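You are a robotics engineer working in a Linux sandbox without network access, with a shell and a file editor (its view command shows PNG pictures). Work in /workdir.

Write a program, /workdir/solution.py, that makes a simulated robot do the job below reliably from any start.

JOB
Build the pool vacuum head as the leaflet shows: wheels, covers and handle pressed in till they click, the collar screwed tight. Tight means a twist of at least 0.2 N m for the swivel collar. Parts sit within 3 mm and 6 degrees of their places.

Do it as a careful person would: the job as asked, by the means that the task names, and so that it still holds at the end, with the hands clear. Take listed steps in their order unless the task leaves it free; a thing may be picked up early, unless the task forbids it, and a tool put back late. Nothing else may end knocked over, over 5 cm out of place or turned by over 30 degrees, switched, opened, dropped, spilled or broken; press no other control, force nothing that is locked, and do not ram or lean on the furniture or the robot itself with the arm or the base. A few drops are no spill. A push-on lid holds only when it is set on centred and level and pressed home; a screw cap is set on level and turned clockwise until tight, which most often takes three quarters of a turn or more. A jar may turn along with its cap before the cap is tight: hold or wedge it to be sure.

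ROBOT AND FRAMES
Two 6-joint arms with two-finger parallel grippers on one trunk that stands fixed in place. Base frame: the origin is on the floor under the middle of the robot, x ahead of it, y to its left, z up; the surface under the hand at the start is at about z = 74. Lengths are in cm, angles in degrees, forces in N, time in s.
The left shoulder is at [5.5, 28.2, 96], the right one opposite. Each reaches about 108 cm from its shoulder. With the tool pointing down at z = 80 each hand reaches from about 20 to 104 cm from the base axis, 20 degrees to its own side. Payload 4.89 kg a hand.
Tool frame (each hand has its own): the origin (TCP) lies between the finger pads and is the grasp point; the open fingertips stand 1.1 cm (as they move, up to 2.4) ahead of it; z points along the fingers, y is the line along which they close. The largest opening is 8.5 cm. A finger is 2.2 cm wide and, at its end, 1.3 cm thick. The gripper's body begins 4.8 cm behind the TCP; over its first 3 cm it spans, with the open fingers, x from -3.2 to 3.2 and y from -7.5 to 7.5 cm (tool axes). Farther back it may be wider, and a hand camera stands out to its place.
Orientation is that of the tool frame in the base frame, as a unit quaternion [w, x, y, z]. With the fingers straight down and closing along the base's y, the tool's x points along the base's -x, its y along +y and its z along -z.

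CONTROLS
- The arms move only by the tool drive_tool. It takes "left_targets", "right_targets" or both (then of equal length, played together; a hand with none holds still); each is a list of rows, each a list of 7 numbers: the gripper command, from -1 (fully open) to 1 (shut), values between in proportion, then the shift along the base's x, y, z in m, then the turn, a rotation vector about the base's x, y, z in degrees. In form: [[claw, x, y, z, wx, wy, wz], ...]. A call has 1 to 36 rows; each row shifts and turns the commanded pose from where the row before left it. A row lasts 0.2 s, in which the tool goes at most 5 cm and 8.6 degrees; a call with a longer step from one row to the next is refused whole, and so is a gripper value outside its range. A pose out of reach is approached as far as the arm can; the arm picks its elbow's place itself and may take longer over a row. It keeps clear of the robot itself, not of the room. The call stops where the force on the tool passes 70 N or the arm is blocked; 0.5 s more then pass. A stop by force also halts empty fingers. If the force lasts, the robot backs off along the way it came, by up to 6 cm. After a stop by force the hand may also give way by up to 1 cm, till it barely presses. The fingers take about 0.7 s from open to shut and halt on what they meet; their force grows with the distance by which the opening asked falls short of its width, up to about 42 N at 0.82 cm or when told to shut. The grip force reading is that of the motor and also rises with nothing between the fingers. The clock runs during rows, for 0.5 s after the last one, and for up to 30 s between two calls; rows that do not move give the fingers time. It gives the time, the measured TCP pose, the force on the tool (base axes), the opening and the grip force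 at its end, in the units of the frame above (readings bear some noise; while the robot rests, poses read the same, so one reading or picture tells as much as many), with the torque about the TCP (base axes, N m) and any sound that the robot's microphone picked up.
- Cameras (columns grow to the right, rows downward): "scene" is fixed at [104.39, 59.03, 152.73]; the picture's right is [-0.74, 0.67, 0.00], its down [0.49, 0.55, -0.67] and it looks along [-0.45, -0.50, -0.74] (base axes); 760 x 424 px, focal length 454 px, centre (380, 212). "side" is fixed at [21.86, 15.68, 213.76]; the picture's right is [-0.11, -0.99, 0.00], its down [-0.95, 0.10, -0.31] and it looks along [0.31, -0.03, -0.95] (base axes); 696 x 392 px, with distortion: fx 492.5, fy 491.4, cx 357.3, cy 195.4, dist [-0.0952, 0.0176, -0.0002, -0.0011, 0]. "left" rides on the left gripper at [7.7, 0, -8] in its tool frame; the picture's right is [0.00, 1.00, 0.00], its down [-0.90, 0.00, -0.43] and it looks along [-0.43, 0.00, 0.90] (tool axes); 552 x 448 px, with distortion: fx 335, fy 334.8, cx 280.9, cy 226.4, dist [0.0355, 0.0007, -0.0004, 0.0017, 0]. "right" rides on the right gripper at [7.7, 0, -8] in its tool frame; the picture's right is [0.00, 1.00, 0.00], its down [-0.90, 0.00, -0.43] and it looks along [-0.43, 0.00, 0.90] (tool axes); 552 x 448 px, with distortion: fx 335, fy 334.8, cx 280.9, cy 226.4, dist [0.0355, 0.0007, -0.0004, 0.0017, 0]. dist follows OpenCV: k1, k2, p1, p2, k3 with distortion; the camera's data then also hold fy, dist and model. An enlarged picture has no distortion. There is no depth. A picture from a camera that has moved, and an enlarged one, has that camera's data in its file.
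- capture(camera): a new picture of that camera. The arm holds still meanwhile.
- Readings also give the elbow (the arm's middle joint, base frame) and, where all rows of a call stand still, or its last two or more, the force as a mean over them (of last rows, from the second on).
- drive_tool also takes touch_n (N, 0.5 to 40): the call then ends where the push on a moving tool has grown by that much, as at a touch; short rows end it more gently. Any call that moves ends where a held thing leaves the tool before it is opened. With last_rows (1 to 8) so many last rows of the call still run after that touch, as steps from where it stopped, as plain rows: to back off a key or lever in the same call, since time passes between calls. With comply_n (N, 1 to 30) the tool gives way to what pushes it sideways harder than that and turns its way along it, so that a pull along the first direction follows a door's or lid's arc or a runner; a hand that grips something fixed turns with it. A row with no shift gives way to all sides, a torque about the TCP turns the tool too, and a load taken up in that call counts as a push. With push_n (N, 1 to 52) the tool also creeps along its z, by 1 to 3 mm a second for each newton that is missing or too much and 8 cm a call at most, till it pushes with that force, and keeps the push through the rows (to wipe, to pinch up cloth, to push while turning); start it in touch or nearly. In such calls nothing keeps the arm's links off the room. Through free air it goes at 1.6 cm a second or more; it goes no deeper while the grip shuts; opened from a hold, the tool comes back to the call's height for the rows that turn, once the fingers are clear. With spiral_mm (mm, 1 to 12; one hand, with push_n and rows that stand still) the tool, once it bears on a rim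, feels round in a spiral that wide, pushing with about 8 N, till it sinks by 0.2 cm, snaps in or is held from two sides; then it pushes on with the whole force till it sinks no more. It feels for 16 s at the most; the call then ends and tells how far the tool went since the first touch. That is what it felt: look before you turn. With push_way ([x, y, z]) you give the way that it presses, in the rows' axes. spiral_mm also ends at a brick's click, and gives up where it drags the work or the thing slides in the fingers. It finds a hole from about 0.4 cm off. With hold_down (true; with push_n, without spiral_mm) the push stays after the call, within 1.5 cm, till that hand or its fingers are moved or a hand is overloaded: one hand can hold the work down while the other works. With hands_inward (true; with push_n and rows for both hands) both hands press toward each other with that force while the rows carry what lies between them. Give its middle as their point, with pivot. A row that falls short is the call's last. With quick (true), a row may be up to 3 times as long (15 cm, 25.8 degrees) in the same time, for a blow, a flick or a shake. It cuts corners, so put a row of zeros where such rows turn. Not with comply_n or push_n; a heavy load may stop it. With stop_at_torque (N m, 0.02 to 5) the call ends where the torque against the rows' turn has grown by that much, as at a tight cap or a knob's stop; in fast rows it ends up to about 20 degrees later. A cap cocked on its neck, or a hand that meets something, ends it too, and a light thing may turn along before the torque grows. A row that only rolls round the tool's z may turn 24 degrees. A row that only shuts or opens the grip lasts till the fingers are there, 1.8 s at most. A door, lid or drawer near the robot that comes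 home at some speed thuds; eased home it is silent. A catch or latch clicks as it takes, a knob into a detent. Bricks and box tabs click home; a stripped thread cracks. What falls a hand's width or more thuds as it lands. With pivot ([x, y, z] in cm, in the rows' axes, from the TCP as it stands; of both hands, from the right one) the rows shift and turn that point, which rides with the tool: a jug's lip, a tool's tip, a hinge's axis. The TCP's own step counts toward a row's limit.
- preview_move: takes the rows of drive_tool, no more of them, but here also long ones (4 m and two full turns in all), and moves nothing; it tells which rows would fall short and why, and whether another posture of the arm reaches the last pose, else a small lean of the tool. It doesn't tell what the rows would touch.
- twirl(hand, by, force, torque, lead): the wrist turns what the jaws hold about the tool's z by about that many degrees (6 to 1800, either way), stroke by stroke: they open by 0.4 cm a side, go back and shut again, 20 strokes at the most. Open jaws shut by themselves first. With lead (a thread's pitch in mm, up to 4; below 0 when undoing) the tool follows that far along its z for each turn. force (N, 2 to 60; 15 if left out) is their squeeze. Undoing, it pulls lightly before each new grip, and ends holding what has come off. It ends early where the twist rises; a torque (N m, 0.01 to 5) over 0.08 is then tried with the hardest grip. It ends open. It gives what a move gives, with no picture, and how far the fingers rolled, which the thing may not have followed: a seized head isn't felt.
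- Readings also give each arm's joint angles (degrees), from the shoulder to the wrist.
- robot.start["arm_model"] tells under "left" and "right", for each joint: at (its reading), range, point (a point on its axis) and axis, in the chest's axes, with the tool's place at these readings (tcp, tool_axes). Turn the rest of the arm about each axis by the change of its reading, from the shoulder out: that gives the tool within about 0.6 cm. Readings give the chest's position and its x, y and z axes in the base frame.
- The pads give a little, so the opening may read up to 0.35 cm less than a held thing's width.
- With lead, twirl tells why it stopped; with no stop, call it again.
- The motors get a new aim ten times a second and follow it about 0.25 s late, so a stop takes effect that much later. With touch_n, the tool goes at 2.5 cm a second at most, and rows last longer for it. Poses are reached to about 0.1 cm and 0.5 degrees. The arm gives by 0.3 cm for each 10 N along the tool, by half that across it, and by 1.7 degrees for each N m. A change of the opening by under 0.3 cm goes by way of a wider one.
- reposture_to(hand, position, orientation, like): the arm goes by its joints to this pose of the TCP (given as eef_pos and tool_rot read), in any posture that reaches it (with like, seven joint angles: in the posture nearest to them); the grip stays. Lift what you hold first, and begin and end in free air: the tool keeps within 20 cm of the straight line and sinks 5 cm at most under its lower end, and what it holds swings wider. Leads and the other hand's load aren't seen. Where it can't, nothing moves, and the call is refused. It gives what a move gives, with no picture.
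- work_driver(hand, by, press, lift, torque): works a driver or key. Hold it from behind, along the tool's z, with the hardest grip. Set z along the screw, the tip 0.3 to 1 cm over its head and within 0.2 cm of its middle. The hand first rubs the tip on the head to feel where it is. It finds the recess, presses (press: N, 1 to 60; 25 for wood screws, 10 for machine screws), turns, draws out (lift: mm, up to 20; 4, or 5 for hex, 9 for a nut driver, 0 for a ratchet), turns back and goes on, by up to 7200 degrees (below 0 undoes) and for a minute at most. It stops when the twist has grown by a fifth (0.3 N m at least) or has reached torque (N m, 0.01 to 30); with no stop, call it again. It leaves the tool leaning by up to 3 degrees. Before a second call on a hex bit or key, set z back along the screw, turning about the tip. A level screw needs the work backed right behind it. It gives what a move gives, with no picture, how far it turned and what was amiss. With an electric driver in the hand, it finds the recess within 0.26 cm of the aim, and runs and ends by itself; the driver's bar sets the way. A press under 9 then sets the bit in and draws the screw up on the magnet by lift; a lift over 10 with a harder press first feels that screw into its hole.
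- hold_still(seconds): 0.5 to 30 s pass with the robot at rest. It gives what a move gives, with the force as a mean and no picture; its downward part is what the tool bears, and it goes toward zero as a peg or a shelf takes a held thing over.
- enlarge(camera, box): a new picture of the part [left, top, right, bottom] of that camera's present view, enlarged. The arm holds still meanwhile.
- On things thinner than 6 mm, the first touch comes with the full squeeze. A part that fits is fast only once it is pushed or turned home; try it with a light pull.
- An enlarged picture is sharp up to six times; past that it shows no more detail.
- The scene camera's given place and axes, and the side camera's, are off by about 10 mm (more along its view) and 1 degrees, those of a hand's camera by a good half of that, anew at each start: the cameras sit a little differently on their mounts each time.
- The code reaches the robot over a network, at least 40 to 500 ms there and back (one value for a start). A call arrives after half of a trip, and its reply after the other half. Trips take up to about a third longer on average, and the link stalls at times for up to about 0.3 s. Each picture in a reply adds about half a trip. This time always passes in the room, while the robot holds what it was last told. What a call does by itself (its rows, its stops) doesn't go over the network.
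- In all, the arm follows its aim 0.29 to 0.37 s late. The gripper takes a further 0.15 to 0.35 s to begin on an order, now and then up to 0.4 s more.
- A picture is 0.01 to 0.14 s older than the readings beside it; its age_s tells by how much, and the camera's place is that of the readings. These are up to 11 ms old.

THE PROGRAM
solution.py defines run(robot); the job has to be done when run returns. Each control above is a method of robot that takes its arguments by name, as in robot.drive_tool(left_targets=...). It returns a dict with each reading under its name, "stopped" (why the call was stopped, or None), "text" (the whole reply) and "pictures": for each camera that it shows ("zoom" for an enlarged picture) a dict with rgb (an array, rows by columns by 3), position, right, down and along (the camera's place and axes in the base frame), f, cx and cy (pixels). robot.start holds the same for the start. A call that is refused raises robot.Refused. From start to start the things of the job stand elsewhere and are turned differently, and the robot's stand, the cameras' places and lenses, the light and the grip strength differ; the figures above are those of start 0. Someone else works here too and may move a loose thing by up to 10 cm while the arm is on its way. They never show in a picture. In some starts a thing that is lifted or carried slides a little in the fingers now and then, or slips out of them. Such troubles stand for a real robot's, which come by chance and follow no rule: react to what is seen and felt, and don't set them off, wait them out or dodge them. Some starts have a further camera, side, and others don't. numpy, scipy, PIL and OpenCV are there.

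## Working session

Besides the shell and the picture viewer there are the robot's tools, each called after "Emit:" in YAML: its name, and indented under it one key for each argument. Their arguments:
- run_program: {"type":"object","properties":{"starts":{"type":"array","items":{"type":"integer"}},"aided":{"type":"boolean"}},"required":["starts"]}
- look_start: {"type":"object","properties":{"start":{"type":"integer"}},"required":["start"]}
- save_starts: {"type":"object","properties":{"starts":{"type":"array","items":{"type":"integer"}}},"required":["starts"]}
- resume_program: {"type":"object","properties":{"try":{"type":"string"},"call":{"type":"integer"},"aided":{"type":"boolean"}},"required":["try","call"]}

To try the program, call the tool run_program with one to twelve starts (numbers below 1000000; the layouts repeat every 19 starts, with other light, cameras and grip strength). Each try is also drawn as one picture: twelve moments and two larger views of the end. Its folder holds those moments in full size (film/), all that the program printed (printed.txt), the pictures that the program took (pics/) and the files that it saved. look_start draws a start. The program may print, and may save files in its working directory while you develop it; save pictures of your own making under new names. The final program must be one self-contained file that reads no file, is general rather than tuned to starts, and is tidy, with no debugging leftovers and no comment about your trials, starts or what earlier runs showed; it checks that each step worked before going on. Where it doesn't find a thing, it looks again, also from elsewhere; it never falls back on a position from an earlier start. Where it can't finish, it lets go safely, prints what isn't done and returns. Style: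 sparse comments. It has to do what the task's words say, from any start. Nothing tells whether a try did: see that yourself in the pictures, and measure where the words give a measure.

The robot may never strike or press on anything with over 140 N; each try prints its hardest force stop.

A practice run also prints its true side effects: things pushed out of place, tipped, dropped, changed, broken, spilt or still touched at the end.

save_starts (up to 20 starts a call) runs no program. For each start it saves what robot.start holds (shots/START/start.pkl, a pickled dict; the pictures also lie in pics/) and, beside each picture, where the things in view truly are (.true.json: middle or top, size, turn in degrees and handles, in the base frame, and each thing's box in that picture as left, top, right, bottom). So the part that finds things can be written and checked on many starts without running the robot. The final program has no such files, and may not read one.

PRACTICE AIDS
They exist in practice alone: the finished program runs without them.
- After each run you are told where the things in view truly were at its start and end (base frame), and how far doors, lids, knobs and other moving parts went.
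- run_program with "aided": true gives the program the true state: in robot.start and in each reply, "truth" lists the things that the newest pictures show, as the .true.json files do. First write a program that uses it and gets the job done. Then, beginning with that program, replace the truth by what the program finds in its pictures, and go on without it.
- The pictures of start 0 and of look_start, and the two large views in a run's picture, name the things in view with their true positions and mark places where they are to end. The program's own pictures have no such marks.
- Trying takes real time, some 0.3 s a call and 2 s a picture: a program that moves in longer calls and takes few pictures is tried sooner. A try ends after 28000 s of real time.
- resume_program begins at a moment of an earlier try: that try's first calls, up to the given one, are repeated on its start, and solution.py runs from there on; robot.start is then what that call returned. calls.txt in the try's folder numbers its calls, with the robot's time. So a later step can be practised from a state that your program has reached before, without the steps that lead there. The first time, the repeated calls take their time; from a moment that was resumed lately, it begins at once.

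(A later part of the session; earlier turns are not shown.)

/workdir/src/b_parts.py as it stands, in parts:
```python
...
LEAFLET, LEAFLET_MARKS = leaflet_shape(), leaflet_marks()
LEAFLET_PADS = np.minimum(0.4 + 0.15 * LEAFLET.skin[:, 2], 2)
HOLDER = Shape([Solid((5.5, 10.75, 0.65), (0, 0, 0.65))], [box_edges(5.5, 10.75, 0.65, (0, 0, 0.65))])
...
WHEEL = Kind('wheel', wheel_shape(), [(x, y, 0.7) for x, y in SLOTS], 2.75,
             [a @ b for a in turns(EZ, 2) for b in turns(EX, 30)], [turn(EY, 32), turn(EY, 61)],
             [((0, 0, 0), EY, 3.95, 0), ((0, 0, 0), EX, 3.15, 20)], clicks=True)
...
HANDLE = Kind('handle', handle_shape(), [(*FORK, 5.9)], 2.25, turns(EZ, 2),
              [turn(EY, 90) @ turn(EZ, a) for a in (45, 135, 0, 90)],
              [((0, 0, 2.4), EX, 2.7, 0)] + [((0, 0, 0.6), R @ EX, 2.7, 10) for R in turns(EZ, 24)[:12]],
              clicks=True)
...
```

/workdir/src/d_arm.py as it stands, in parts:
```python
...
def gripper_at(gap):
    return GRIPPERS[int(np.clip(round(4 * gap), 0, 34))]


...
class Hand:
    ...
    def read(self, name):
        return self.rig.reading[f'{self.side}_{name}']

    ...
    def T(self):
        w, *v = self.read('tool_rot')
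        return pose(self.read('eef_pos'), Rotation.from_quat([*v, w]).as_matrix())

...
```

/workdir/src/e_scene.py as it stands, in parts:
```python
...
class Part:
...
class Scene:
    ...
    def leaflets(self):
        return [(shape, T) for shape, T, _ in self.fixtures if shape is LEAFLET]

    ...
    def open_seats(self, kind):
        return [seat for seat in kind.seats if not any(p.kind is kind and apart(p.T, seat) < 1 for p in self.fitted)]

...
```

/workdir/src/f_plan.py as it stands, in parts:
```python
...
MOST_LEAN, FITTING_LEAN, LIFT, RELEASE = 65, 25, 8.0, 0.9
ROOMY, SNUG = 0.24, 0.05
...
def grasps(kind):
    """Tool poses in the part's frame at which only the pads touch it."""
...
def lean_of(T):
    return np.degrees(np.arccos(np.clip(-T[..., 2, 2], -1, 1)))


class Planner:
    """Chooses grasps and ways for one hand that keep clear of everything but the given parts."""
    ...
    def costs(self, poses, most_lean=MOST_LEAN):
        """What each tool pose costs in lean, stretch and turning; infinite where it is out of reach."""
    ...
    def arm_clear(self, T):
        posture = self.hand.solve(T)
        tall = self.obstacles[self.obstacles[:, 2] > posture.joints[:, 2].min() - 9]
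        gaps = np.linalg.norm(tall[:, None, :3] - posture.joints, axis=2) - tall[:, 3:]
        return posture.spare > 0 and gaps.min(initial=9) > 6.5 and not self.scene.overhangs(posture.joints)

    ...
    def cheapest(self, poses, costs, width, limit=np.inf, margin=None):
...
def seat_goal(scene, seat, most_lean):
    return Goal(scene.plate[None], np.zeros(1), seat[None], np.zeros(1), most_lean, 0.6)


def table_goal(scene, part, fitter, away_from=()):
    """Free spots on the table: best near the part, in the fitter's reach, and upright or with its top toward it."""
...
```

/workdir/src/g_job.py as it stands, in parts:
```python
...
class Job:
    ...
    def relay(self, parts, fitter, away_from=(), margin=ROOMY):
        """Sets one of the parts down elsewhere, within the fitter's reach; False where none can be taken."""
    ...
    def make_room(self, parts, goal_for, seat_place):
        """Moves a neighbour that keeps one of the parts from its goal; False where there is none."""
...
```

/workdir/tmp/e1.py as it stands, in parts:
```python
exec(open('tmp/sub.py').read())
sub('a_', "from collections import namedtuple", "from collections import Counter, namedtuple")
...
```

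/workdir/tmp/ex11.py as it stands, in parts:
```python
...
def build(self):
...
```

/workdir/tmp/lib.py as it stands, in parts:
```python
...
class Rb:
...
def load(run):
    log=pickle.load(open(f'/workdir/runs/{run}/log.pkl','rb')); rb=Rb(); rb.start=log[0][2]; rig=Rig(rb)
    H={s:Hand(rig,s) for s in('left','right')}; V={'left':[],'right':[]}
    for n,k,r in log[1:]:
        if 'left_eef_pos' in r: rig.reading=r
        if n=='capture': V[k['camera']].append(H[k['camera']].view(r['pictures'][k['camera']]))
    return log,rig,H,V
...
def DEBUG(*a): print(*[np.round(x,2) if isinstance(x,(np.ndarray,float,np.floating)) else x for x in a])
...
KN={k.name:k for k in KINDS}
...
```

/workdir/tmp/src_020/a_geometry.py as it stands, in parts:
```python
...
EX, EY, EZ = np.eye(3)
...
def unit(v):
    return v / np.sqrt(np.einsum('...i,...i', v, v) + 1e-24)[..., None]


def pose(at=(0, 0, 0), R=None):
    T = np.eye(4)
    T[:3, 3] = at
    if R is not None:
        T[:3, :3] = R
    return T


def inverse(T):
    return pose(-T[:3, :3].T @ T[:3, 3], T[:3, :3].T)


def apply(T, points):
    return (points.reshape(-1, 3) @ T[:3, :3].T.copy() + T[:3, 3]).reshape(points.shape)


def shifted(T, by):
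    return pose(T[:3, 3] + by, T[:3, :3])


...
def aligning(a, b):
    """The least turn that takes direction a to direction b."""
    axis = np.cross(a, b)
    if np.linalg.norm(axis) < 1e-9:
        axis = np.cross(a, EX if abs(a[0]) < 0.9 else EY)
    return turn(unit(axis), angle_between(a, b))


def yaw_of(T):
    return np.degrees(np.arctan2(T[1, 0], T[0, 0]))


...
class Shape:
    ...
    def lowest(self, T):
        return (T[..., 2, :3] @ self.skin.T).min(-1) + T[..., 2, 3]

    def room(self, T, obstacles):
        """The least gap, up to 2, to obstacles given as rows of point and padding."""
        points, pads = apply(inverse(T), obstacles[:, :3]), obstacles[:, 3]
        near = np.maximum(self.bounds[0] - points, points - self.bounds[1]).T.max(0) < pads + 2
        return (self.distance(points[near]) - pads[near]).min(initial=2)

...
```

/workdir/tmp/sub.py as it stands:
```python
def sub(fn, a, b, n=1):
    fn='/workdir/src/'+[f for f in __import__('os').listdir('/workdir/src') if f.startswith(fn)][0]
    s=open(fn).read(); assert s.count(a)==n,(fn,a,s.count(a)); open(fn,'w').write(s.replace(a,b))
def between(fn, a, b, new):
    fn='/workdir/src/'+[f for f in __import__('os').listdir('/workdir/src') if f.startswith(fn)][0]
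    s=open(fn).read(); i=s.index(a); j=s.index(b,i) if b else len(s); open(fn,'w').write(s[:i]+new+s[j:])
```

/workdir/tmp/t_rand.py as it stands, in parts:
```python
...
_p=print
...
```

```bash
cd /workdir && sed -n 1,290p src/g_job.py
```

```text
# ---------------------------------------------------------------- the job

TABLE_NEAR = 74.0
TOUCH, HOLD_DOWN = 4, 15
TORQUE, PITCH = 0.45, 3.0


def above(T, height):
    return shifted(T, height * EZ)


def seating_error(kind, seat, T):
    """How far a pose is from a seat, in cm and degrees, for the nearest of the turns that look alike."""
    turns_left, axis = (inverse(seat) @ T @ kind.likes)[:, :3, :3], kind.shape.axis
    if axis.any():
        return apart(seat, T), min(angle_between(axis, R @ axis) for R in turns_left)
    return apart(seat, T), np.linalg.norm(turn_vector(turns_left), axis=1).min()


class Job:
    def __init__(self, robot):
        self.rig = Rig(robot)
        self.hands = [Hand(self.rig, side) for side in ('left', 'right')]
        self.scene = Scene()
        self.tight = False

    # ---- moving

    def move(self, hand, goal, but=(), beside=()):
        """Takes the hand through free air; before the table is surveyed it stays high and goes straight."""
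        if self.scene.top is None:
            stopped = hand.go(goal)
        else:
            stopped = hand.follow(Planner(self.scene, hand, but, beside).route(goal))
        if stopped:
            raise Trouble(f'the {hand.side} hand did not get through: {stopped}')
        if apart(hand.T, goal) > 2:
            hand.barred.append((*hand.solve(goal).joints[0, :2], 7))
            raise Trouble(f'the {hand.side} hand fell short')
        if hand.part and not hand.holds:
            raise Trouble(f'the {hand.part.kind.name} slipped out')

    def home(self, hand):
        return pose(hand.base + [32, hand.sign * 12.2, 9], facing(0))

    def park(self, hand):
        if apart(hand.T, self.home(hand)) > 3:
            self.move(hand, self.home(hand))

    def travel(self, hand, goal, but=()):
        for other in self.hands:
            if other is not hand:
                self.park(other)
        self.move(hand, goal, but)

    def lower(self, hand, goal, start, step, beyond=0.0):
        """Feels its way down from start above the goal; returns at what height it met something."""
        heights = np.linspace(start, -beyond, int((start + beyond) / step) + 2)[1:]
        stopped = hand.follow([above(goal, z) for z in heights], touch_n=TOUCH)
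        return hand.T[2, 3] - goal[2, 3] if stopped else -np.inf

    def back_off(self, hand, height):
        hand.take_over()
        hand.go(hand.within_reach(above(hand.aim, height)), 2)

    def let_go(self, hand):
        hand.grip(hand.width + RELEASE)
        hand.part = None
        self.back_off(hand, LIFT)

    # ---- looking

    def look(self, hand):
        view = hand.view()
        self.scene.review(view)
        return view

    def survey(self):
        """Finds the plate, calibrates both hand cameras on it, and maps the table."""
        pictures = self.rig.robot.start['pictures']
        self.spot_plate([hand.view(pictures[hand.side]) for hand in self.hands] + [View(pictures['scene'], np.eye(4))])
        views = []
        for hand in self.hands:
            views += self.calibrate(hand) + self.overview(hand)
        self.scene.find_fixtures(views)
        self.scene.leads = self.scene.find_parts(views, self.scene.plate[:3, 3] + 8 * EX, 60, False)

    def spot_plate(self, views):
        centre = np.array([65, 0, TABLE_NEAR + PLATE_HEIGHT])
        for hand in [*self.hands, None]:
            self.scene.plate, score = sweep(views, PLATE_MARKS, centre, 50, range(0, 180, 5))
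            if score > 0.45:
                return
            if hand:
                views = views + self.overview(hand, centre)
        raise Trouble('the plate is not to be seen')

    def calibrate(self, hand):
        scene = self.scene
        for attempt in range(3):
            views = []
            hand.mount[:] = np.eye(4)
            for yaw, pitch in ((-80, 0), (0, 25), (0, -20), (80, 0)):
                middle = scene.plate[:3, 3]
                R = facing(hand.bearing(middle) + hand.sign * yaw * (1 - 0.15 * attempt), pitch)
                self.travel(hand, hand.within_reach(looking_at(middle, 30, R)))
                views.append(hand.view())
            if scene.calibrate_on(views):
                return views
            picture = self.rig.call('capture', camera='scene')['pictures']['scene']
            self.spot_plate([views[-1], View(picture, np.eye(4))])
        raise Trouble(f'the {hand.side} camera could not be calibrated')

    def overview(self, hand, centre=None):
        x, y, z = self.scene.plate[:3, 3] if centre is None else centre
        views = []
        if self.scene.top is None:
            self.travel(hand, hand.within_reach(pose((*hand.T[:2, 3], z + 29.6), facing(0))))
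        for ahead, aside in ((-10, 14), (14, 14), (14, 38), (-10, 38)):
            at = x + ahead, np.clip(y + hand.sign * aside, -54, 54), z + 29.6
            self.travel(hand, hand.within_reach(pose(at, facing(0))))
            views.append(hand.view())
        return views

    def nearer_hand(self, point):
        return min(self.hands, key=lambda hand: np.linalg.norm(hand.base - point) - 8 * (hand is self.rig.mover))

    def views_of(self, place, hand=None, distance=28):
        """Yields views of a place from one side after another."""
        hand = hand or self.nearer_hand(place)
        for T in Planner(self.scene, hand).viewpoints(place, distance):
            try:
                self.travel(hand, T)
            except Trouble:
                if hand.part:
                    raise
            else:
                yield self.look(hand)

    def relocate_plate(self, hand):
        scene = self.scene
        for view in self.views_of(scene.plate[:3, 3], hand, 34):
            hiding = [(hand.part.kind.shape, hand.T @ hand.part.T)] if hand.part else []
            score, T = scene.plate_in(view, 16, either_way=True, hiding=hiding)
            DEBUG('relocate', score, T[:3, 3], yaw_of(T))
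            if score > 0.48:
                scene.plate = above(T, scene.plate[2, 3] - T[2, 3])
                return
        raise Trouble('the plate is not where it was')

    def find_missing(self, kind):
        """Follows up the places where parts were lost; searches the whole table when none of this kind is known."""
        scene = self.scene
        for widen in (False, True):
            if widen and not any(part.kind is kind for part in scene.loose):
                views = [view for hand in self.hands for view in self.overview(hand)]
                scene.leads += scene.find_parts(views, scene.plate[:3, 3] + 8 * EX, 60, True)
            for _ in range(6):
                if not (scene.leads and scene.missing()):
                    break
                place = np.array([*scene.leads.pop(0)[:2], scene.table + 1])
                views = list(itertools.islice(self.views_of(place), 3))
                doubts = scene.find_parts(views, place, 18, True)
                scene.leads += [doubt for doubt in doubts if np.linalg.norm(doubt - place) > 6]
            scene.leads = []
        if not any(part.kind is kind for part in scene.loose):
            raise Trouble('none is to be seen')

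    def refine(self, part, view, span):
        """Corrects a loose part's pose from a close view; False where it is not there."""
        shape, others = part.kind.shape, self.scene.parts_near(part.T[:3, 3], 8, [part])
        others += [(PLATE, self.scene.plate), *self.scene.leaflets()]
        yaws = [0] if abs(part.T[2, :3] @ shape.axis) > 0.9 else range(-30, 31, 10)
        poses = [turned(part.T, turn(EZ, yaw)) for yaw in yaws]
        starts = [part.T, search(shape, poses, lattice((span, span, 0), 0.2), [view], others)[0][1]]
        fits = [fit(shape, T, [view], (0.3, 0.2, 0.12), LEVEL, others) for T in starts]
        scores = [likeness(shape, T, [view], others) for T in fits]
        best = fits[int(scores[1] > scores[0] + 0.02)]
        DEBUG('  refine', np.array(scores), best[:2, 3] - part.T[:2, 3], yaw_of(best @ inverse(part.T)))
        if max(scores) > 0.28:
            part.T = best
        return max(scores) > 0.28

    def see_plate(self, view, hiding=()):
        """Corrects the plate's pose from a close view; returns how much too high that view shows things."""
        score, T = self.scene.plate_in(view, 0, hiding=hiding)
        bias = T[2, 3] - self.scene.plate[2, 3]
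        DEBUG('  plate', score, T[:3, 3] - self.scene.plate[:3, 3], yaw_of(T @ inverse(self.scene.plate)))
        if score < 0.42:
            return None
        self.scene.plate = above(pose(T[:3, 3], turn(EZ, yaw_of(T))), -bias)
        return bias

    def see_held(self, hand, view, bias):
        """Corrects the held part's place in the fingers, where it may have slid."""
        shape, expected, R = hand.part.kind.shape, above(hand.T @ hand.part.T, bias), hand.T[:3, :3]

        def sought(axis, angles, shifts):
            poses = [turned(expected, turn(axis, angle)) for angle in angles]
            return search(shape, poses, shifts, [view], slack=0.2)[0][1]

        reaches, sliding = (0.25, 0.15, 0.1), stiffness((0.5, 0.1, 0.5), (0.3, 10, 0.3), R)
        spun = sought(EZ, range(-15, 16, 5), lattice((0.3, 0.3, 0), 0.1))
        slid = sought(R[:, 1], range(-24, 25, 6), lattice((1.2, 0, 1.2), 0.2) @ R.T)
        fits = [fit(shape, T, [view], reaches) for T in (expected, spun)]
        fits += [fit(shape, T, [view], reaches, sliding) for T in (fits[0], slid)]
        scores = np.array([agreement(shape, T, [view]) for T in fits]) + [0.08, 0.05, 0, 0]
        DEBUG('  held', scores, *[np.r_[(T[:3, 3] - expected[:3, 3]) @ R, turn_vector(T[:3, :3] @ expected[:3, :3].T) @ R] for T in (fits[0], fits[1 + scores[1:].argmax()])])
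        if scores.max() < 0.3:
            raise Trouble('it does not show in the fingers as expected')
        hand.part.T = inverse(hand.T) @ above(fits[scores.argmax()], -bias)

    def view_of_seat(self, hand, seat):
        """A close view of a seat that also fixes the plate's pose, with its bias."""
        view = self.look(hand)
        if (bias := self.see_plate(view)) is not None:
            return view, bias
        self.relocate_plate(hand)
        for view in self.views_of((self.scene.plate @ seat)[:3, 3], hand, 22):
            if (bias := self.see_plate(view)) is not None:
                return view, bias
        raise Trouble('the plate does not show clearly')

    def sits_right(self, part, view, bias):
        scene, shape = self.scene, part.kind.shape
        others = scene.on_plate([part]) + [(PLATE, scene.plate)]
        expected = above(scene.plate @ part.T, bias)
        fits = [fit(shape, expected, [view], (0.3, 0.2, 0.12), held, others) for held in (LEVEL, SETTLED)]
        scores = [agreement(shape, T, [view], others) for T in fits]
        off, askew = seating_error(part.kind, expected, fits[int(scores[1] > scores[0] + 0.15)])
        DEBUG('  seated', part.kind.name, np.array(scores), *[np.array(seating_error(part.kind, expected, T)) for T in fits])
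        one_side_up = np.radians(askew) * np.ptp(shape.skin[:, 1])
        return max(scores) > 0.3 and off < 0.3 and one_side_up < 0.4

    def inspect(self, hand, seat):
        """Looks at the unfastened parts round a seat; those that sit badly count as loose again."""
        view, bias = self.view_of_seat(hand, seat)
        astray = [part for part in self.scene.unfastened(seat) if not self.sits_right(part, view, bias)]
        self.scene.loosen(astray)
        if astray:
            raise Trouble(f'the {astray[0].kind.name} does not sit right')

    # ---- handling

    def pick(self, plan):
        scene, hand, part = self.scene, plan.hand, plan.part
        planner = Planner(scene, hand, [part])
        wide = gripper_at(plan.width + 2 * RELEASE)
        roomy = all(wide.room(above(part.T @ plan.grasp, z), planner.obstacles) > 0.4 for z in (0, 2, 4))
        hand.opening = plan.width + RELEASE * (1 + roomy)
        self.travel(hand, above(part.T @ plan.grasp, LIFT), [part])
        view = self.look(hand)
        if part in scene.loose and not self.refine(part, view, 1.2):
            scene.lose(part)
        if part not in scene.loose:
            raise Trouble('it is not where it was')
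        goal = part.T @ plan.grasp
        if Planner(scene, hand, [part]).crowding(goal, plan.width, plan.margin - 0.2) == np.inf:
            raise Trouble('the fingers have no room round it')
        clear = min(apply(part.T, part.kind.shape.skin)[:, 2].max() - wide.lowest(goal) + 0.6, LIFT - 0.5)
        hand.go(above(goal, clear), 2)
        if self.lower(hand, goal, clear, 0.4) > 0.45 - plan.margin:
            scene.lose(part)
            raise Trouble('the fingers met something on the way down')
        held = inverse(plan.grasp)
        hand.grip(0)
        held[[0, 2], 3] = (inverse(hand.T) @ part.T)[[0, 2], 3]
        hand.part, hand.width = Part(part.kind, held), plan.width
        scene.loose.remove(part)
        DEBUG('  gap', hand.gap, inverse(hand.T)[:3] @ goal[:, 3])
        if not hand.holds:
            raise Trouble('the fingers did not close on it')

    def set_down(self, hand, spots):
        scene, part = self.scene, hand.part
        _, target = Planner(scene, hand).placing(part.kind, inverse(part.T), hand.width, spots)
        if target is None:
            raise Trouble('there is nowhere to set it down')
        self.travel(hand, above(target @ inverse(part.T), 3))
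        self.see_held(hand, self.look(hand), 0)
        goal = target @ inverse(part.T)
        hand.go(above(goal, 1.5), 0.5, touch_n=TOUCH)
        if not -1 < self.lower(hand, goal, 1.5, 0.15, 1.2) < 0.8 or not hand.holds:
            raise Trouble('it did not come down on the table')
        scene.loose.append(Part(part.kind, target))
        self.let_go(hand)

    def line_up(self, hand, seat):
```

```bash
cd /workdir && sed -n 290,540p src/g_job.py; cat tmp/e2.py; cat tmp/t_rand.py; cat tmp/dev.py
```

```text
    def line_up(self, hand, seat):
        """Holds the part over its seat and looks at both; returns the tool's pose that seats it."""
        scene, part = self.scene, hand.part
        for _ in range(3):
            goal = seat_goal(scene, seat, FITTING_LEAN + 5)
            _, target = Planner(scene, hand).placing(part.kind, inverse(part.T), hand.width, goal)
            if target is None:
                raise Trouble('this grasp does not reach the seat')
            target = inverse(scene.plate) @ target
            highest = max(apply(T, shape.skin)[:, 2].max() for shape, T in [(PLATE, scene.plate)] + scene.on_plate())
            hover = above(scene.plate @ target, highest + 0.7 - part.kind.shape.lowest(scene.plate @ target))
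            hover = hover @ inverse(part.T)
            if np.linalg.norm((hover - hand.T)[:2]) < 0.6:
                hand.go(hover, 1.5)
            else:
                self.travel(hand, hover)
            view = self.look(hand)
            if not hand.holds:
                raise Trouble('it slipped out')
            bias = self.see_plate(view, [(part.kind.shape, hand.T @ part.T)])
            if bias is None:
                self.relocate_plate(hand)
                continue
            self.see_held(hand, view, bias)
            goal = scene.plate @ target @ inverse(part.T)
            if np.linalg.norm((goal - hand.T)[:3, :3]) < 0.15:
                return goal
        raise Trouble('it could not be lined up with its seat')

    def press(self, hand):
        """Presses ever harder till the part clicks."""
        for force in (10, 20, 30):
            if 'snap' in hand.heard or not hand.holds:
                break
            hand.follow([above(hand.aim, -z) for z in np.arange(0.1, 0.9 + force / 25, 0.1)], touch_n=force)
            DEBUG('  press', force, hand.T[:3, 3], hand.read('ft_force'), hand.heard)

    def insert(self, hand, seat):
        kind = hand.part.kind
        for nudge in (0, 0, 0.12, -0.12):
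            goal = self.line_up(hand, seat)
            goal = shifted(goal, nudge * goal[:3, 0] * [1, 1, 0])
            hand.heard = ''
            if hand.go(above(goal, kind.rise + 0.4), 0.5, touch_n=TOUCH):
                DEBUG('  early touch', hand.T[:3, 3] - goal[:3, 3])
                continue
            high = self.lower(hand, goal, kind.rise + 0.4, 0.14, 0.6)
            DEBUG('  lowered', high, hand.T[:3, 3] - goal[:3, 3], hand.read('ft_force'), hand.heard)
            if kind.clicks and -0.6 < high < 0.9:
                self.press(hand)
            if 'snap' in hand.heard:
                return
            if not hand.holds:
                raise Trouble('it slipped out')
            if not kind.clicks and -0.3 < high < 0.17:
                return
            self.back_off(hand, goal[2, 3] + kind.rise + 0.6 - hand.T[2, 3])
        self.scene.loosen(self.scene.unfastened(seat))
        raise Trouble('it would not go in')

    def mount(self, plan, seat):
        self.pick(plan)
        self.insert(plan.hand, seat)
        self.scene.fitted.append(Part(plan.part.kind, seat))
        self.let_go(plan.hand)
        self.inspect(plan.hand, seat)

    def hold_plate(self, hand, beside):
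        rest = Planner(self.scene, hand, beside=beside).rest_on_plate()
        if rest is None:
            raise Trouble('the other hand finds no hold on the plate')
        hand.opening = 0
        self.move(hand, above(rest, 5), beside=beside)
        if not -0.5 < self.lower(hand, rest, 5, 0.25, 0.8) < 0.5:
            raise Trouble('the other hand missed the plate')
        hand.drive([np.zeros(6)] * 6, push_n=HOLD_DOWN, push_way=[0, 0, -1], hold_down=True)
        DEBUG('  holding', hand.T[:3, 3] - rest[:3, 3], hand.read('ft_force'), lean_of(rest))

    def screw(self, hand, grasp):
        """Turns the collar, with the grasp given in the plate's frame; True where the twist rose as it should."""
        self.see_plate(self.look(hand))
        goal = self.scene.plate @ grasp
        hand.go(above(goal, 4.5), 2)
        if self.lower(hand, goal, 4.5, 0.3) > 0.2:
            raise Trouble('the fingers met something on the way down')
        return any('torque' in hand.twirl(by=300, force=25, torque=TORQUE, lead=PITCH) for _ in range(4))

    def collar_height(self, hand, collar):
        scene = self.scene
        view, bias = self.view_of_seat(hand, collar.T)
        others, heights = scene.on_plate([collar]), np.arange(COLLAR_TIGHT - 0.2, COLLAR_SET_ON + 0.3, 0.05)
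        scores = [agreement(COLLAR.shape, scene.plate @ pose((*BOSS, z + bias)), [view], others) for z in heights]
        DEBUG('  collar', np.array(scores), heights[np.argmax(scores)])
        return heights[np.argmax(scores)]

    def tighten(self):
        """Screws the collar home while the other hand keeps the plate from turning along."""
        scene = self.scene
        collar = next(part for part in scene.fitted if part.kind is COLLAR)
        boss, ends = (scene.plate @ collar.T)[:3, 3], apply(scene.plate, np.array([15 * EX, -15 * EX]))
        beside = [(TWIRLING, above(scene.plate, z), 1.0) for z in (0, LIFT)]
        first = self.nearer_hand(boss)
        for hand, other in sorted(itertools.permutations(self.hands), key=lambda pair: pair[0] is not first):
            planner = Planner(scene, hand, [collar])
            goal = planner.over_collar(collar)
            if (goal is not None and TWIRLING.room(scene.plate, planner.movable) > 1
                    and Planner(scene, other, beside=beside).rest_on_plate() is not None):
                break
        else:
            if not self.relay(scene.loose, first, [boss, *ends]):
                raise Trouble('there is no room for it')
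            return
        DEBUG('tighten', hand.side, 't', self.rig.reading['t'], 'call', len(_LOG))
        grasp = inverse(scene.plate) @ goal
        hand.opening = COLLAR.grips[0][2] + RELEASE
        self.travel(hand, above(goal, LIFT))
        self.inspect(hand, collar.T)
        self.travel(hand, above(scene.plate @ grasp, LIFT))
        try:
            self.hold_plate(other, beside)
            resisted = self.screw(hand, grasp)
        finally:
            for each in (other, hand):
                if each.T[2, 3] < scene.table + 10:
                    self.back_off(each, LIFT)
            self.move(other, self.home(other), beside=beside)
        collar.T = pose((*BOSS, self.collar_height(hand, collar)))
        self.tight = resisted and collar.T[2, 3] < COLLAR_TIGHT + 0.27
        if not self.tight:
            raise Trouble('the collar is not tight yet')

    # ---- deciding

    def cheapest(self, parts, goal_for, ignored=(), margin=ROOMY):
        best = None
        for part in parts:
            goal = goal_for(part)
            for hand in sorted(self.hands, key=lambda hand: np.linalg.norm(hand.base - part.T[:3, 3])):
                change = 3 * (hand is not self.rig.mover)
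                limit = best.cost - change if best else np.inf
                plan = Planner(self.scene, hand, [part, *ignored]).plan(part, goal, limit, margin)
                best = plan._replace(cost=plan.cost + change) if plan else best
        return best

    def relay(self, parts, fitter, away_from=(), margin=ROOMY):
        """Sets one of the parts down elsewhere, within the fitter's reach; False where none can be taken."""
        goals = {part: table_goal(self.scene, part, fitter, [part.T[:3, 3], *away_from]) for part in parts}
        plan = self.cheapest(parts, goals.get, margin=margin)
        if plan:
            DEBUG('relay', plan.part.kind.name, plan.hand.side, plan.part.T[:3, 3], margin, 'call', len(_LOG))
            self.pick(plan)
            self.set_down(plan.hand, goals[plan.part])
        return bool(plan)

    def make_room(self, parts, goal_for, seat_place):
        """Moves a neighbour that keeps one of the parts from its goal; False where there is none."""
        for part in parts:
            places = [part.T[:3, 3], seat_place]
            near = [other for other in self.scene.loose
                    if other is not part and np.linalg.norm(other.T[:3, 3] - places, axis=1).min() < 20]
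            if near and self.cheapest([part], goal_for, near):
                for other in near[:]:
                    fewer = [each for each in near if each is not other]
                    near = fewer if fewer and self.cheapest([part], goal_for, fewer) else near
                if self.relay(near, self.nearer_hand(near[0].T[:3, 3]), places):
                    return True
        return False

    def advance(self, kind):
        """Fits one part of the kind, or else moves a part so that this can be done."""
        scene = self.scene
        self.find_missing(kind)
        parts = [part for part in scene.loose if part.kind is kind]
        strays = [part for part in parts if PLATE.distance(apply(inverse(scene.plate), part.T[None, :3, 3]))[0] < 2
                  and kind.shape.lowest(part.T) > scene.table + 0.5]
        parts = strays[:1] or parts
        middle = pose(np.mean([part.T[:3, 3] for part in parts], 0))
        seat = (min if strays else max)(scene.open_seats(kind), key=lambda seat: apart(scene.plate @ seat, middle))
        goal, place = seat_goal(scene, seat, FITTING_LEAN), (scene.plate @ seat)[:3, 3]
        fitter = min(self.hands, key=lambda hand: np.linalg.norm(hand.base - place))
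        if plan := self.cheapest(parts, lambda _: goal):
            DEBUG(kind.name, plan.hand.side, plan.part.T[:3, 3], 'cost', plan.cost, 'lean', lean_of(plan.part.T @ plan.grasp), 't', self.rig.reading['t'], 'call', len(_LOG))
            self.mount(plan, seat)
        elif not (self.make_room(parts, lambda _: goal, place) or self.relay(parts, fitter)
                  or self.make_room(parts, lambda part: table_goal(scene, part, fitter, [part.T[:3, 3]]), place)
                  or any(self.relay(parts, fitter, margin=margin) for margin in (-0.1, -0.35, -0.6))):
            for part in [part for part in scene.loose if apart(part.T, parts[0].T) < 10]:
                scene.lose(part)
            raise Trouble('there is no way to take hold of it')

    def recover(self):
        """Gets the hands empty and off the work, noting where a dropped part is to be sought."""
        for hand in self.hands:
            for _ in range(2):
                if hand.holds:
                    try:
                        self.set_down(hand, table_goal(self.scene, Part(hand.part.kind, hand.T), hand))
                    except Trouble as trouble:
                        print(f'setting down: {trouble}')
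            if hand.holds:
                self.lower(hand, hand.aim, 0, 0.4, hand.T[2, 3] - self.scene.table)
            if hand.part:
                self.scene.leads.insert(0, (hand.lately @ hand.part.T)[:3, 3])
                hand.grip(max(hand.gap, hand.width) + RELEASE)
                hand.part = None
            if hand.T[2, 3] < self.scene.table + 12:
                self.back_off(hand, LIFT)

    def steps_left(self):
        """What is still to do, in the leaflet's order: (name, action, most tries)."""
        steps = []
        for kind in KINDS:
            if self.scene.open_seats(kind):
                advance = functools.partial(self.advance, kind)
                steps.append((f'fitting the {kind.name}', advance, 3 * len(kind.seats) + 7))
            if kind is COLLAR and not self.tight:
                steps.append(('tightening the collar', self.tighten, 5))
        return steps

    def build(self):
        self.survey()
        tries = Counter()
        while steps := self.steps_left():
            name, act, most_tries = steps[0]
            tries[name] += 1
            if tries[name] > most_tries:
                raise Trouble(f'{name} failed too often')
            try:
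                act()
            except SETBACKS as trouble:
                print(f'{name}: {trouble}')
                self.recover()

    def withdraw(self):
        self.recover()
        for hand in sorted(self.hands, key=lambda hand: hand is not self.rig.mover):
            self.park(hand)


def run(robot):
    job = Job(robot)
    for stage in (job.build, job.withdraw):
        try:
            stage()
        except SETBACKS as trouble:
            print(f'Stopped: {trouble}')
    left = [name for name, _, _ in job.steps_left()]
    print('Not done: ' + ', '.join(left) if left else 'The vacuum head is built.')
import sys
sys.argv=['x']; exec(open('tmp/t_rand.py').read())
st=pickle.load(open('runs/025_start2028/state.pkl','rb')); log=pickle.load(open('runs/025_start2028/log.pkl','rb'))
rb=Rb(); rb.start=log[0][2]; j=Job(rb); sc=j.scene
sc.plate,sc.top=st['plate'],st['top']; sc.fixtures=[(LEAFLET,T,LEAFLET_PADS) if n=='LEAFLET' else (HOLDER,T,p) for n,T,p in st['fixtures']]
sc.loose=[Part(KN[n],T) for n,T in st['loose']]+[Part(WHEEL,pickle.load(open('tmp/W.pkl','rb')))]; sc.fitted=[Part(KN[n],T) for n,T in st['fitted']]
OUT=[]; DEBUG=lambda *a:_p(*[np.round(x,1) if isinstance(x,(np.ndarray,float)) else x for x in a]) if a[0] in('wheel','relay') else 0
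j.build(); _p(OUT)
import sys
__name__='x'; exec(open('tmp/t_plan.py').read())
_LOG=[]; DEBUG=lambda *a:0
def place(h,T):
    q=Rotation.from_matrix(T[:3,:3]).as_quat(); h.rig.reading=dict(h.rig.reading,**{h.side+'_eef_pos':list(T[:3,3]),h.side+'_tool_rot':[q[3],*q[:3]]}); h.aim=T
def follow(self,poses,**o):
    self.take_over(); path=[self.aim]+poses
    for A,B in zip(path,path[1:]):
        assert apart(A,B)<=5.001 and np.linalg.norm(turn_vector(B[:3,:3]@A[:3,:3].T))<=8.6,'row too long'
        if not self.solve(B).spare>-0.5: OUT.append('UNREACH')
    if poses: place(self,poses[-1])
Hand.follow=follow; Hand.holds=property(lambda s:s.part is not None); Hand.gap=property(lambda s:s.width if s.part else s.opening)
Hand.grip=lambda s,o:setattr(s,'opening',o); Hand.drive=lambda s,*a,**k:None
Job.look=lambda s,h:None; Job.refine=lambda *a:True; Job.see_plate=lambda *a:0; Job.see_held=lambda *a:0; Job.inspect=lambda *a:0
def lower(s,h,goal,*a): place(h,goal); return 0
Job.lower=lower; Job.press=lambda s,h:setattr(h,'heard','snap'); Job.screw=lambda s,h,g:(place(h,s.scene.plate@g),True)[1]; Job.collar_height=lambda *a:1.25
Job.find_missing=lambda *a:0; Scene.lose=lambda *a:0; Job.survey=lambda s:0
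_relay=Job.relay
def relay(s,*a,**k):
    r=_relay(s,*a,**k)
    if r: OUT.append('R'+s.scene.loose[-1].kind.name[:3]+str(k.get('margin','')))
    return r
Job.relay=relay
def gap(sc,p):
    ob=sc.obstacles([p]); ob=ob[ob[:,2]<sc.table+13]; P=apply(p.T,p.kind.shape.skin)[:,:2]
    return cKDTree(ob[:,:2]).query(P)[0].min()
def randomise(sc,rng,pool):
    parts=sc.loose; sc.loose=[]
    if rng.random()<.3: sc.plate=turned(sc.plate,turn(EZ,180))
    sc.plate=turned(sc.plate,turn(EZ,rng.normal(0,3)))
    for p in [parts[i] for i in rng.permutation(len(parts))]:
        for _ in range(400):
            d=pool[p.kind.name][rng.integers(len(pool[p.kind.name]))]+rng.normal(0,3,2)
            rest=p.kind.rests[2 if p.kind is WHEEL and rng.random()<.04 else 0]
            p.T=shifted(turned(rest,turn(EZ,rng.uniform(0,360))),np.array([*(sc.plate[:2,3]+d),sc.table]))
            inside=PLATE.distance(apply(inverse(sc.plate),np.array([[*p.T[:2,3],75.2]])))[0]<1 or any(s.distance(apply(inverse(T),np.array([[*p.T[:2,3],74.1]])))[0]<1 for s,T,_ in sc.fixtures)
            if not inside and p.T[0,3]<107 and gap(sc,p)>1.5 and sc.from_edge(p.T[:3,3])>4 and all(gap_l(T,p) for s,T,_ in sc.fixtures if s is LEAFLET): break
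        sc.loose.append(p)
def gap_l(T,p): return apply(inverse(T),p.T[:3,3])[0]<-6 or abs(apply(inverse(T),p.T[:3,3])[1])>26
if not os.path.exists('tmp/pool.pkl'):
    pool={k.name:[] for k in KINDS}; gaps=[]
    for s in range(19):
        sc,H=scene_of(s); gaps+=[gap(sc,p) for p in sc.loose]
        for p in sc.loose: pool[p.kind.name].append(p.T[:2,3]-sc.plate[:2,3])
    pickle.dump(pool,open('tmp/pool.pkl','wb')); print(np.percentile(gaps,[0,2,10,50]))
pool=pickle.load(open('tmp/pool.pkl','rb'))
_p=print
def print(*a): OUT.append(str(a[0])[:90])
def one(n):
    global OUT,j
    s=n%19; sc,H=scene_of(s); rb=Rb(); rb.start=start(s); j=Job(rb); j.hands=H; j.rig=H[0].rig; j.scene=sc; OUT=[]; t=time.time()
    if n>=19: randomise(sc,np.random.default_rng(n),pool)
    for st in (j.build,j.withdraw):
        try: st()
        except Trouble as e: OUT.append('STOP '+str(e))
    _p(n,'OK' if not j.steps_left() else 'FAIL',dict(Counter(OUT)),f'{time.time()-t:.0f}s',flush=True)
if sys.argv[0].endswith('t_rand.py'):
    for n in map(int,sys.argv[1:]): one(n)


import pickle as _pickle, time as _time, traceback as _traceback
np.set_printoptions(suppress=True, linewidth=200, legacy='1.25')
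_OUT = []
def DEBUG(*a):
    _OUT.append(' '.join(str(np.round(x, 2) if isinstance(x, (np.ndarray, float, np.floating)) else x) for x in a))
_print = print
def print(*a):
    import sys
    if sys.exc_info()[0] not in (None, Trouble): DEBUG(_traceback.format_exc()[-900:]); _print('EXCEPTION')
    DEBUG('!!', *a, 'call', len(_LOG)); _print(*a)
_run = run
class _Logged:
    def __init__(s, robot):
        s._r = robot; s.start = robot.start; s.Refused = robot.Refused; s.log = [('start', {}, robot.start)]
    def __getattr__(s, name):
        f = getattr(s._r, name)
        def g(**k):
            try: r = f(**k)
            except s.Refused as e:
                s.log.append((name, k, {'refused': str(e)})); raise
            s.log.append((name, k, r)); return r
        return g
_Job_init = Job.__init__
def _init(self, robot):
    _Job_init(self, robot); globals()['_JOB'] = self
Job.__init__ = _init
def run(robot):
    w = _Logged(robot); t0 = _time.process_time(); w0 = _time.time()
    globals()['_LOG'] = w.log
    try: _run(w)
    except BaseException: print(_traceback.format_exc()[-900:])
    finally:
        _pickle.dump(w.log, open('log.pkl', 'wb'))
        j = _JOB; sc = j.scene
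        _pickle.dump(dict(plate=sc.plate, top=sc.top, fixtures=[('LEAFLET' if s is LEAFLET else 'HOLDER', T, p) for s, T, p in sc.fixtures],
            loose=[(p.kind.name, p.T) for p in sc.loose], fitted=[(p.kind.name, p.T) for p in sc.fitted], mover=j.rig.mover and j.rig.mover.side,
            hands={h.side: dict(mount=h.mount, opening=h.opening, aim=h.aim, width=h.width, part=h.part and (h.part.kind.name, h.part.T)) for h in j.hands}), open('state.pkl', 'wb'))
        open('debug.txt', 'w').write('\n'.join(_OUT) + '\n')
        _print('calls', len(w.log), 'cpu %.0f' % (_time.process_time() - t0), 'wall %.0f' % (_time.time() - w0), 't', j.rig.reading['t'])
```

```bash
cd /workdir && cat tmp/t_plan.py | head -40; cat > tmp/e2.py <<'EOF'
import sys
mode=sys.argv[1]
sys.argv=['x']; exec(open('tmp/t_rand.py').read())
st=pickle.load(open('runs/025_start2028/state.pkl','rb')); log=pickle.load(open('runs/025_start2028/log.pkl','rb'))
rb=Rb(); rb.start=log[0][2]; j=Job(rb); sc=j.scene
sc.plate,sc.top=st['plate'],st['top']; sc.fixtures=[(LEAFLET,T,LEAFLET_PADS) if n=='LEAFLET' else (HOLDER,T,p) for n,T,p in st['fixtures']]
W=pickle.load(open('tmp/W.pkl','rb'))
if mode=='true':
    W=pose((98.1,5.74,75.49),aligning(EX,unit(np.array([0.47,-0.13,-0.87]))))
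sc.loose=[Part(KN[n],T) for n,T in st['loose']]+[Part(WHEEL,W)]; sc.fitted=[Part(KN[n],T) for n,T in st['fitted']]
_p('table',sc.table,'leaflet',sc.leaflets()[0][1][:3,3],yaw_of(sc.leaflets()[0][1]), 'wheel in leaflet frame', apply(inverse(sc.leaflets()[0][1]),W[:3,3]))
for p in sc.loose: _p(p.kind.name,p.T[:3,3].round(1))
OUT=[]; DEBUG=lambda *a:_p(*[np.round(x,1) if isinstance(x,(np.ndarray,float)) else x for x in a]) if a[0] in('wheel','relay') else 0
try: j.build()
except Trouble as e: _p('STOP',e)
_p(OUT)
EOF
(time python3 tmp/e2.py true) 2>&1 | tail -40 & (python3 tmp/e2.py up 2>&1 | tail -8); wait; nproc
```

```text
exec(open('tmp/lib.py').read())
def scene_of(s,extra=None):
    rb=Rb(); rb.start=start(s); rig=Rig(rb); H=[Hand(rig,x) for x in('left','right')]
    th={tuple(t['centre']):t for c in('scene','left','right','side') if os.path.exists(f'shots/{s}/pics/000_{c}.true.json') for t in truth(s,c)}.values()
    sc=Scene(); K={k.name:k for k in KINDS}
    for t in th:
        n=t['name'].split()[-1]; R=turn(EZ,t['yaw'])
        if n=='plate': sc.plate=pose([*t['centre'][:2],75.4],R)
        elif n=='holder': sc.fixtures.append((HOLDER,pose([*t['centre'][:2],74],R),.1))
        elif n in K: sc.loose.append(Part(K[n],pose(t['centre'],R@(turn(EY,61 if t['tilt']>50 else 45) if t['tilt']>20 else np.eye(3)))))
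    vs=[h.view(rb.start['pictures'][h.side]) for h in H]+[View(rb.start['pictures'][c],np.eye(4)) for c in ('scene','side') if c in rb.start['pictures']]
    sc.fixtures=[]; sc.find_fixtures(vs)
    return sc,H
def say(p): return f"{p.hand.side[0]} c{p.cost:.0f} w{p.width} lean {lean_of(p.part.T@p.grasp):.0f}/{lean_of(p.target@p.grasp):.0f}"
if __name__=='__main__':
  DEBUG=lambda *a:0
  for s in map(int,sys.argv[1:]):
    sc,H=scene_of(s); t=time.time(); out=f'{s}: '+str(len(sc.loose))+' '+str(len(sc.fixtures))
    for kind in KINDS:
        ps=[p for p in sc.loose if p.kind is kind]
        if not ps: continue
        mid=np.mean([p.T[:3,3] for p in ps],0)
        for seat in sorted(kind.seats,key=lambda S:-np.linalg.norm((sc.plate@S)[:3,3]-mid)):
          for it in range(4):
            ps=[p for p in sc.loose if p.kind is kind]; best=None
            if not ps: break
            for p in ps:
                for h in H: best=Planner(sc,h,[p]).plan(p,seat_goal(sc,seat,kind.lean),best.cost if best else np.inf) or best
            if best:
                out+=f' | {kind.name} '+say(best); sc.loose.remove(best.part); sc.fitted.append(Part(kind,seat)); break
            fitter=min(H,key=lambda h:np.linalg.norm(h.base-(sc.plate@seat)[:3,3]))
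            for p in ps:
                g=table_goal(sc,p,p.T[:3,3],fitter)
                for h in H: best=Planner(sc,h,[p]).plan(p,g,best.cost if best else np.inf) or best
            if not best: out+=f' | {kind.name} NOPLAN'; break
            out+=f' | RELAY {kind.name} {best.part.T[:2,3].round()}->{best.target[:3,3].round(1)} '+say(best); best.part.T=best.target
    print(out,f'{time.time()-t:.1f}s')
table 73.99462685149928 leaflet [103.03303635  -9.02407847  73.99501006] 12.231520569952224 wheel in leaflet frame [-1.69309455 15.47406197  1.49488885]
cover [ 66.6 -47.3  75.1]
cover [ 79.3 -53.6  75.1]
collar [ 89.3 -28.7  74.9]
swivel [63. 10. 76.]
handle [92.   5.9 79.9]
weight [ 60.7 -13.6  74.9]
weight [ 87.4 -49.6  74.9]
weight [ 67.  -35.3  74.9]
weight [ 85.4 -40.5  74.9]
wheel [98.1  5.7 75.5]
STOP fitting the wheel failed too often
['fitting the wheel: there is no way to take hold of it', 'fitting the wheel: there is no way to take hold of it', 'fitting the wheel: there is no way to take hold of it', 'fitting the wheel: there is no way to take hold of it', 'fitting the wheel: there is no way to take hold of it', 'fitting the wheel: there is no way to take hold of it', 'fitting the wheel: there is no way to take hold of it', 'fitting the wheel: there is no way to take hold of it', 'fitting the wheel: there is no way to take hold of it', 'fitting the wheel: there is no way to take hold of it', 'fitting the wheel: there is no way to take hold of it', 'fitting the wheel: there is no way to take hold of it', 'fitting the wheel: there is no way to take hold of it', 'fitting the wheel: there is no way to take hold of it', 'fitting the wheel: there is no way to take hold of it', 'fitting the wheel: there is no way to take hold of it', 'fitting the wheel: there is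 no way to take hold of it', 'fitting the wheel: there is no way to take hold of it', 'fitting the wheel: there is no way to take hold of it']

real	0m12.672s
user	0m12.403s
sys	0m0.200s
handle [92.   5.9 79.9]
weight [ 60.7 -13.6  74.9]
weight [ 87.4 -49.6  74.9]
weight [ 67.  -35.3  74.9]
weight [ 85.4 -40.5  74.9]
wheel [97.9  5.8 76. ]
STOP fitting the wheel failed too often
['fitting the wheel: there is no way to take hold of it', 'fitting the wheel: there is no way to take hold of it', 'fitting the wheel: there is no way to take hold of it', 'fitting the wheel: there is no way to take hold of it', 'fitting the wheel: there is no way to take hold of it', 'fitting the wheel: there is no way to take hold of it', 'fitting the wheel: there is no way to take hold of it', 'fitting the wheel: there is no way to take hold of it', 'fitting the wheel: there is no way to take hold of it', 'fitting the wheel: there is no way to take hold of it', 'fitting the wheel: there is no way to take hold of it', 'fitting the wheel: there is no way to take hold of it', 'fitting the wheel: there is no way to take hold of it', 'fitting the wheel: there is no way to take hold of it', 'fitting the wheel: there is no way to take hold of it', 'fitting the wheel: there is no way to take hold of it', 'fitting the wheel: there is no way to take hold of it', 'fitting the wheel: there is no way to take hold of it', 'fitting the wheel: there is no way to take hold of it']
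2
```

```bash
cd /workdir && cat > tmp/e3.py <<'EOF'
import sys
sys.argv=['x']; exec(open('tmp/t_rand.py').read())
st=pickle.load(open('runs/025_start2028/state.pkl','rb')); log=pickle.load(open('runs/025_start2028/log.pkl','rb'))
rb=Rb(); rb.start=log[0][2]; j=Job(rb); sc=j.scene
sc.plate,sc.top=st['plate'],st['top']; sc.fixtures=[(LEAFLET,T,LEAFLET_PADS) if n=='LEAFLET' else (HOLDER,T,p) for n,T,p in st['fixtures']]
W=pose((98.1,5.74,75.49),aligning(EX,unit(np.array([0.47,-0.13,-0.87]))))
sc.loose=[Part(KN[n],T) for n,T in st['loose']]+[Part(WHEEL,W)]; sc.fitted=[Part(KN[n],T) for n,T in st['fitted']]
w=sc.loose[-1]; hd=[p for p in sc.loose if p.kind is HANDLE]
seat=sc.open_seats(WHEEL)[0]
for ign in ([],hd):
  for m in (ROOMY,-0.1,-0.35,-0.6):
    for nm,g in (('seat',lambda p:seat_goal(sc,seat,FITTING_LEAN)),('table',lambda p:table_goal(sc,p,j.hands[0],[p.T[:3,3]]))):
        p=j.cheapest([w],g,ign,m)
        _p(len(ign),m,nm,p and (p.hand.side,round(p.cost),p.width,round(lean_of(w.T@p.grasp))))
o=grasps(WHEEL); picks=(w.T@WHEEL.likes@o.poses[:,None]).reshape(-1,4,4); wd=np.repeat(o.widths,len(WHEEL.likes))
for h in j.hands:
    pl=Planner(sc,h,[w]+hd); c=pl.costs(picks); ok=np.flatnonzero(np.isfinite(c)); _p(h.side,len(ok))
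    res=[]
    for k in ok[::3]:
        T=picks[k]; sh,op=gripper_at(wd[k]),gripper_at(wd[k]+RELEASE)
        res.append((min(sh.lowest(T)-sc.table-0.1, sh.room(T,pl.obstacles), *[op.room(shifted(T,z*EZ),pl.obstacles) for z in (0,1.5,4,8)]), sh.lowest(T)-sc.table, sh.room(T,pl.obstacles), op.room(T,pl.obstacles), pl.arm_clear(T), wd[k], lean_of(T), c[k]))
    for r in sorted(res,reverse=True)[:8]: _p(np.round(r,2))
EOF
time python3 tmp/e3.py
```

```text
0 0.24 seat None
0 0.24 table None
0 -0.1 seat None
0 -0.1 table None
0 -0.35 seat None
0 -0.35 table None
0 -0.6 seat None
0 -0.6 table None
1 0.24 seat None
1 0.24 table None
1 -0.1 seat None
1 -0.1 table ('left', 103, 3.95, 20)
1 -0.35 seat None
1 -0.35 table ('left', 103, 3.95, 20)
1 -0.6 seat None
1 -0.6 table ('left', 103, 3.95, 20)
left 1156
[ 0.17  0.27  0.2   0.2   1.    3.95 20.24 11.53]
[ 0.02  0.12  0.17  0.21  1.    3.95 29.27 11.8 ]
[-0.03  0.07  0.14  0.2   1.    3.95 20.24 11.69]
[-0.08  0.02  0.4   0.47  1.    3.95 21.54 10.89]
[-0.11 -0.01  0.22  0.3   1.    3.95 38.75 18.12]
[-0.11 -0.01  0.22  0.3   1.    3.95 38.75 15.58]
[-0.14  0.3  -0.14 -0.03  1.    3.95 39.17 15.76]
[-0.17 -0.07  0.12  0.14  1.    3.95 29.27 11.8 ]
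right 250
[-0.47 -0.37  0.81  0.88  1.    3.95 47.19 21.68]
[-0.47 -0.37  0.81  0.88  1.    3.95 47.19 21.68]
[-0.62 -0.52  0.66  0.68  1.    3.95 47.19 22.14]
[-0.81 -0.71 -0.51 -0.54  1.    3.95 34.03 18.37]
[-0.81 -0.71 -0.62 -0.62  1.    3.95 35.   18.46]
[-0.82 -0.72  0.23  0.33  1.    3.95 43.21 19.26]
[-0.82 -0.72  0.38  0.42  1.    3.95 47.19 22.77]
[-0.83 -0.73  0.47  0.46  1.    3.95 45.44 20.02]
real	0m4.187s
user	0m4.152s
sys	0m0.207s
```

```bash
cd /workdir && cat > tmp/e.py <<'EOF'
exec(open('tmp/sub.py').read())
sub('g','''    def make_room(self, parts, goal_for, seat_place):''','''    def make_room(self, parts, goal_for, seat_place, margin=ROOMY):''')
sub('g','''            if near and self.cheapest([part], goal_for, near):''','''            if near and self.cheapest([part], goal_for, near, margin):''')
sub('g','''self.cheapest([part], goal_for, fewer) else near''','''self.cheapest([part], goal_for, fewer, margin) else near''')
sub('g','''        if plan := self.cheapest(parts, lambda _: goal):
''','''
        def elsewhere(part):
            return table_goal(scene, part, fitter, [part.T[:3, 3]])

        if plan := self.cheapest(parts, lambda _: goal):
''')
sub('g','''        elif not (self.make_room(parts, lambda _: goal, place) or self.relay(parts, fitter)
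                  or self.make_room(parts, lambda part: table_goal(scene, part, fitter, [part.T[:3, 3]]), place)
                  or any(self.relay(parts, fitter, margin=margin) for margin in (-0.1, -0.35, -0.6))):
''','''        elif not (self.make_room(parts, lambda _: goal, place)
                  or any(self.relay(parts, fitter, margin=margin) or self.make_room(parts, elsewhere, place, margin)
                         for margin in (ROOMY, -0.1, -0.35, -0.6))):
''')
EOF
python3 tmp/e.py && cat tmp/lib.py | head -20 && (python3 tmp/e2.py true 2>&1 | tail -8 & python3 tmp/e2.py up 2>&1 | tail -8; wait)
```

```text
import pickle,json,time,glob,sys,os
from PIL import Image
for _f in sorted(glob.glob('/workdir/src/[a-y]_*.py')): exec(compile(open(_f).read(),_f,'exec'))
def truth(s,cam='scene'):
    return json.load(open(f'/workdir/shots/{s%19}/pics/000_{cam}.true.json'))['things']
class Rb:
    Refused=RuntimeError
def start(s): return pickle.load(open(f'/workdir/shots/{s}/start.pkl','rb'))
def drawn(v,things,k=1,mask=False):
    im=cv2.resize(np.clip(v.smooth,0,255).astype('u1'),None,fx=k,fy=k,interpolation=cv2.INTER_CUBIC)
    if mask:
        m=cv2.resize(v.blocked,None,fx=k,fy=k)>0; im[m]=(im[m]*0.6+[100,100,0]).astype('u1')
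    for sh,T in things:
        _,px,_,_=v.outline(sh,T)
        for p in px: cv2.circle(im,tuple(int(x) for x in ((p+.5)*k-.5)*16),10,(255,0,0),-1,cv2.LINE_AA,4)
    return im
def sheet(ims,name,n=3):
    h=max(i.shape[0] for i in ims); w=max(i.shape[1] for i in ims); out=np.zeros((h*-(-len(ims)//n),w*n,3),'u1')
    for k,i in enumerate(ims): out[k//n*h:k//n*h+i.shape[0],k%n*w:k%n*w+i.shape[1]]=i
    Image.fromarray(out).save(name)
weight [ 87.4 -49.6  74.9]
weight [ 67.  -35.3  74.9]
weight [ 85.4 -40.5  74.9]
wheel [98.1  5.7 75.5]
relay handle left [92.   5.9 79.9] 0.2 call 0
relay wheel left [98.1  5.7 75.5] -0.1 call 0
wheel right [72.6 29.1 75.5] cost 41.6 lean 51.0 t 0.0 call 0
['Rhan', 'Rwhe-0.1']
weight [ 87.4 -49.6  74.9]
weight [ 67.  -35.3  74.9]
weight [ 85.4 -40.5  74.9]
wheel [97.9  5.8 76. ]
relay handle left [92.   5.9 79.9] 0.2 call 0
relay wheel left [97.9  5.8 76. ] -0.6 call 0
wheel left [78.6 29.1 76. ] cost 5.3 lean 0.0 t 0.0 call 0
['Rhan', 'Rwhe-0.6']
```

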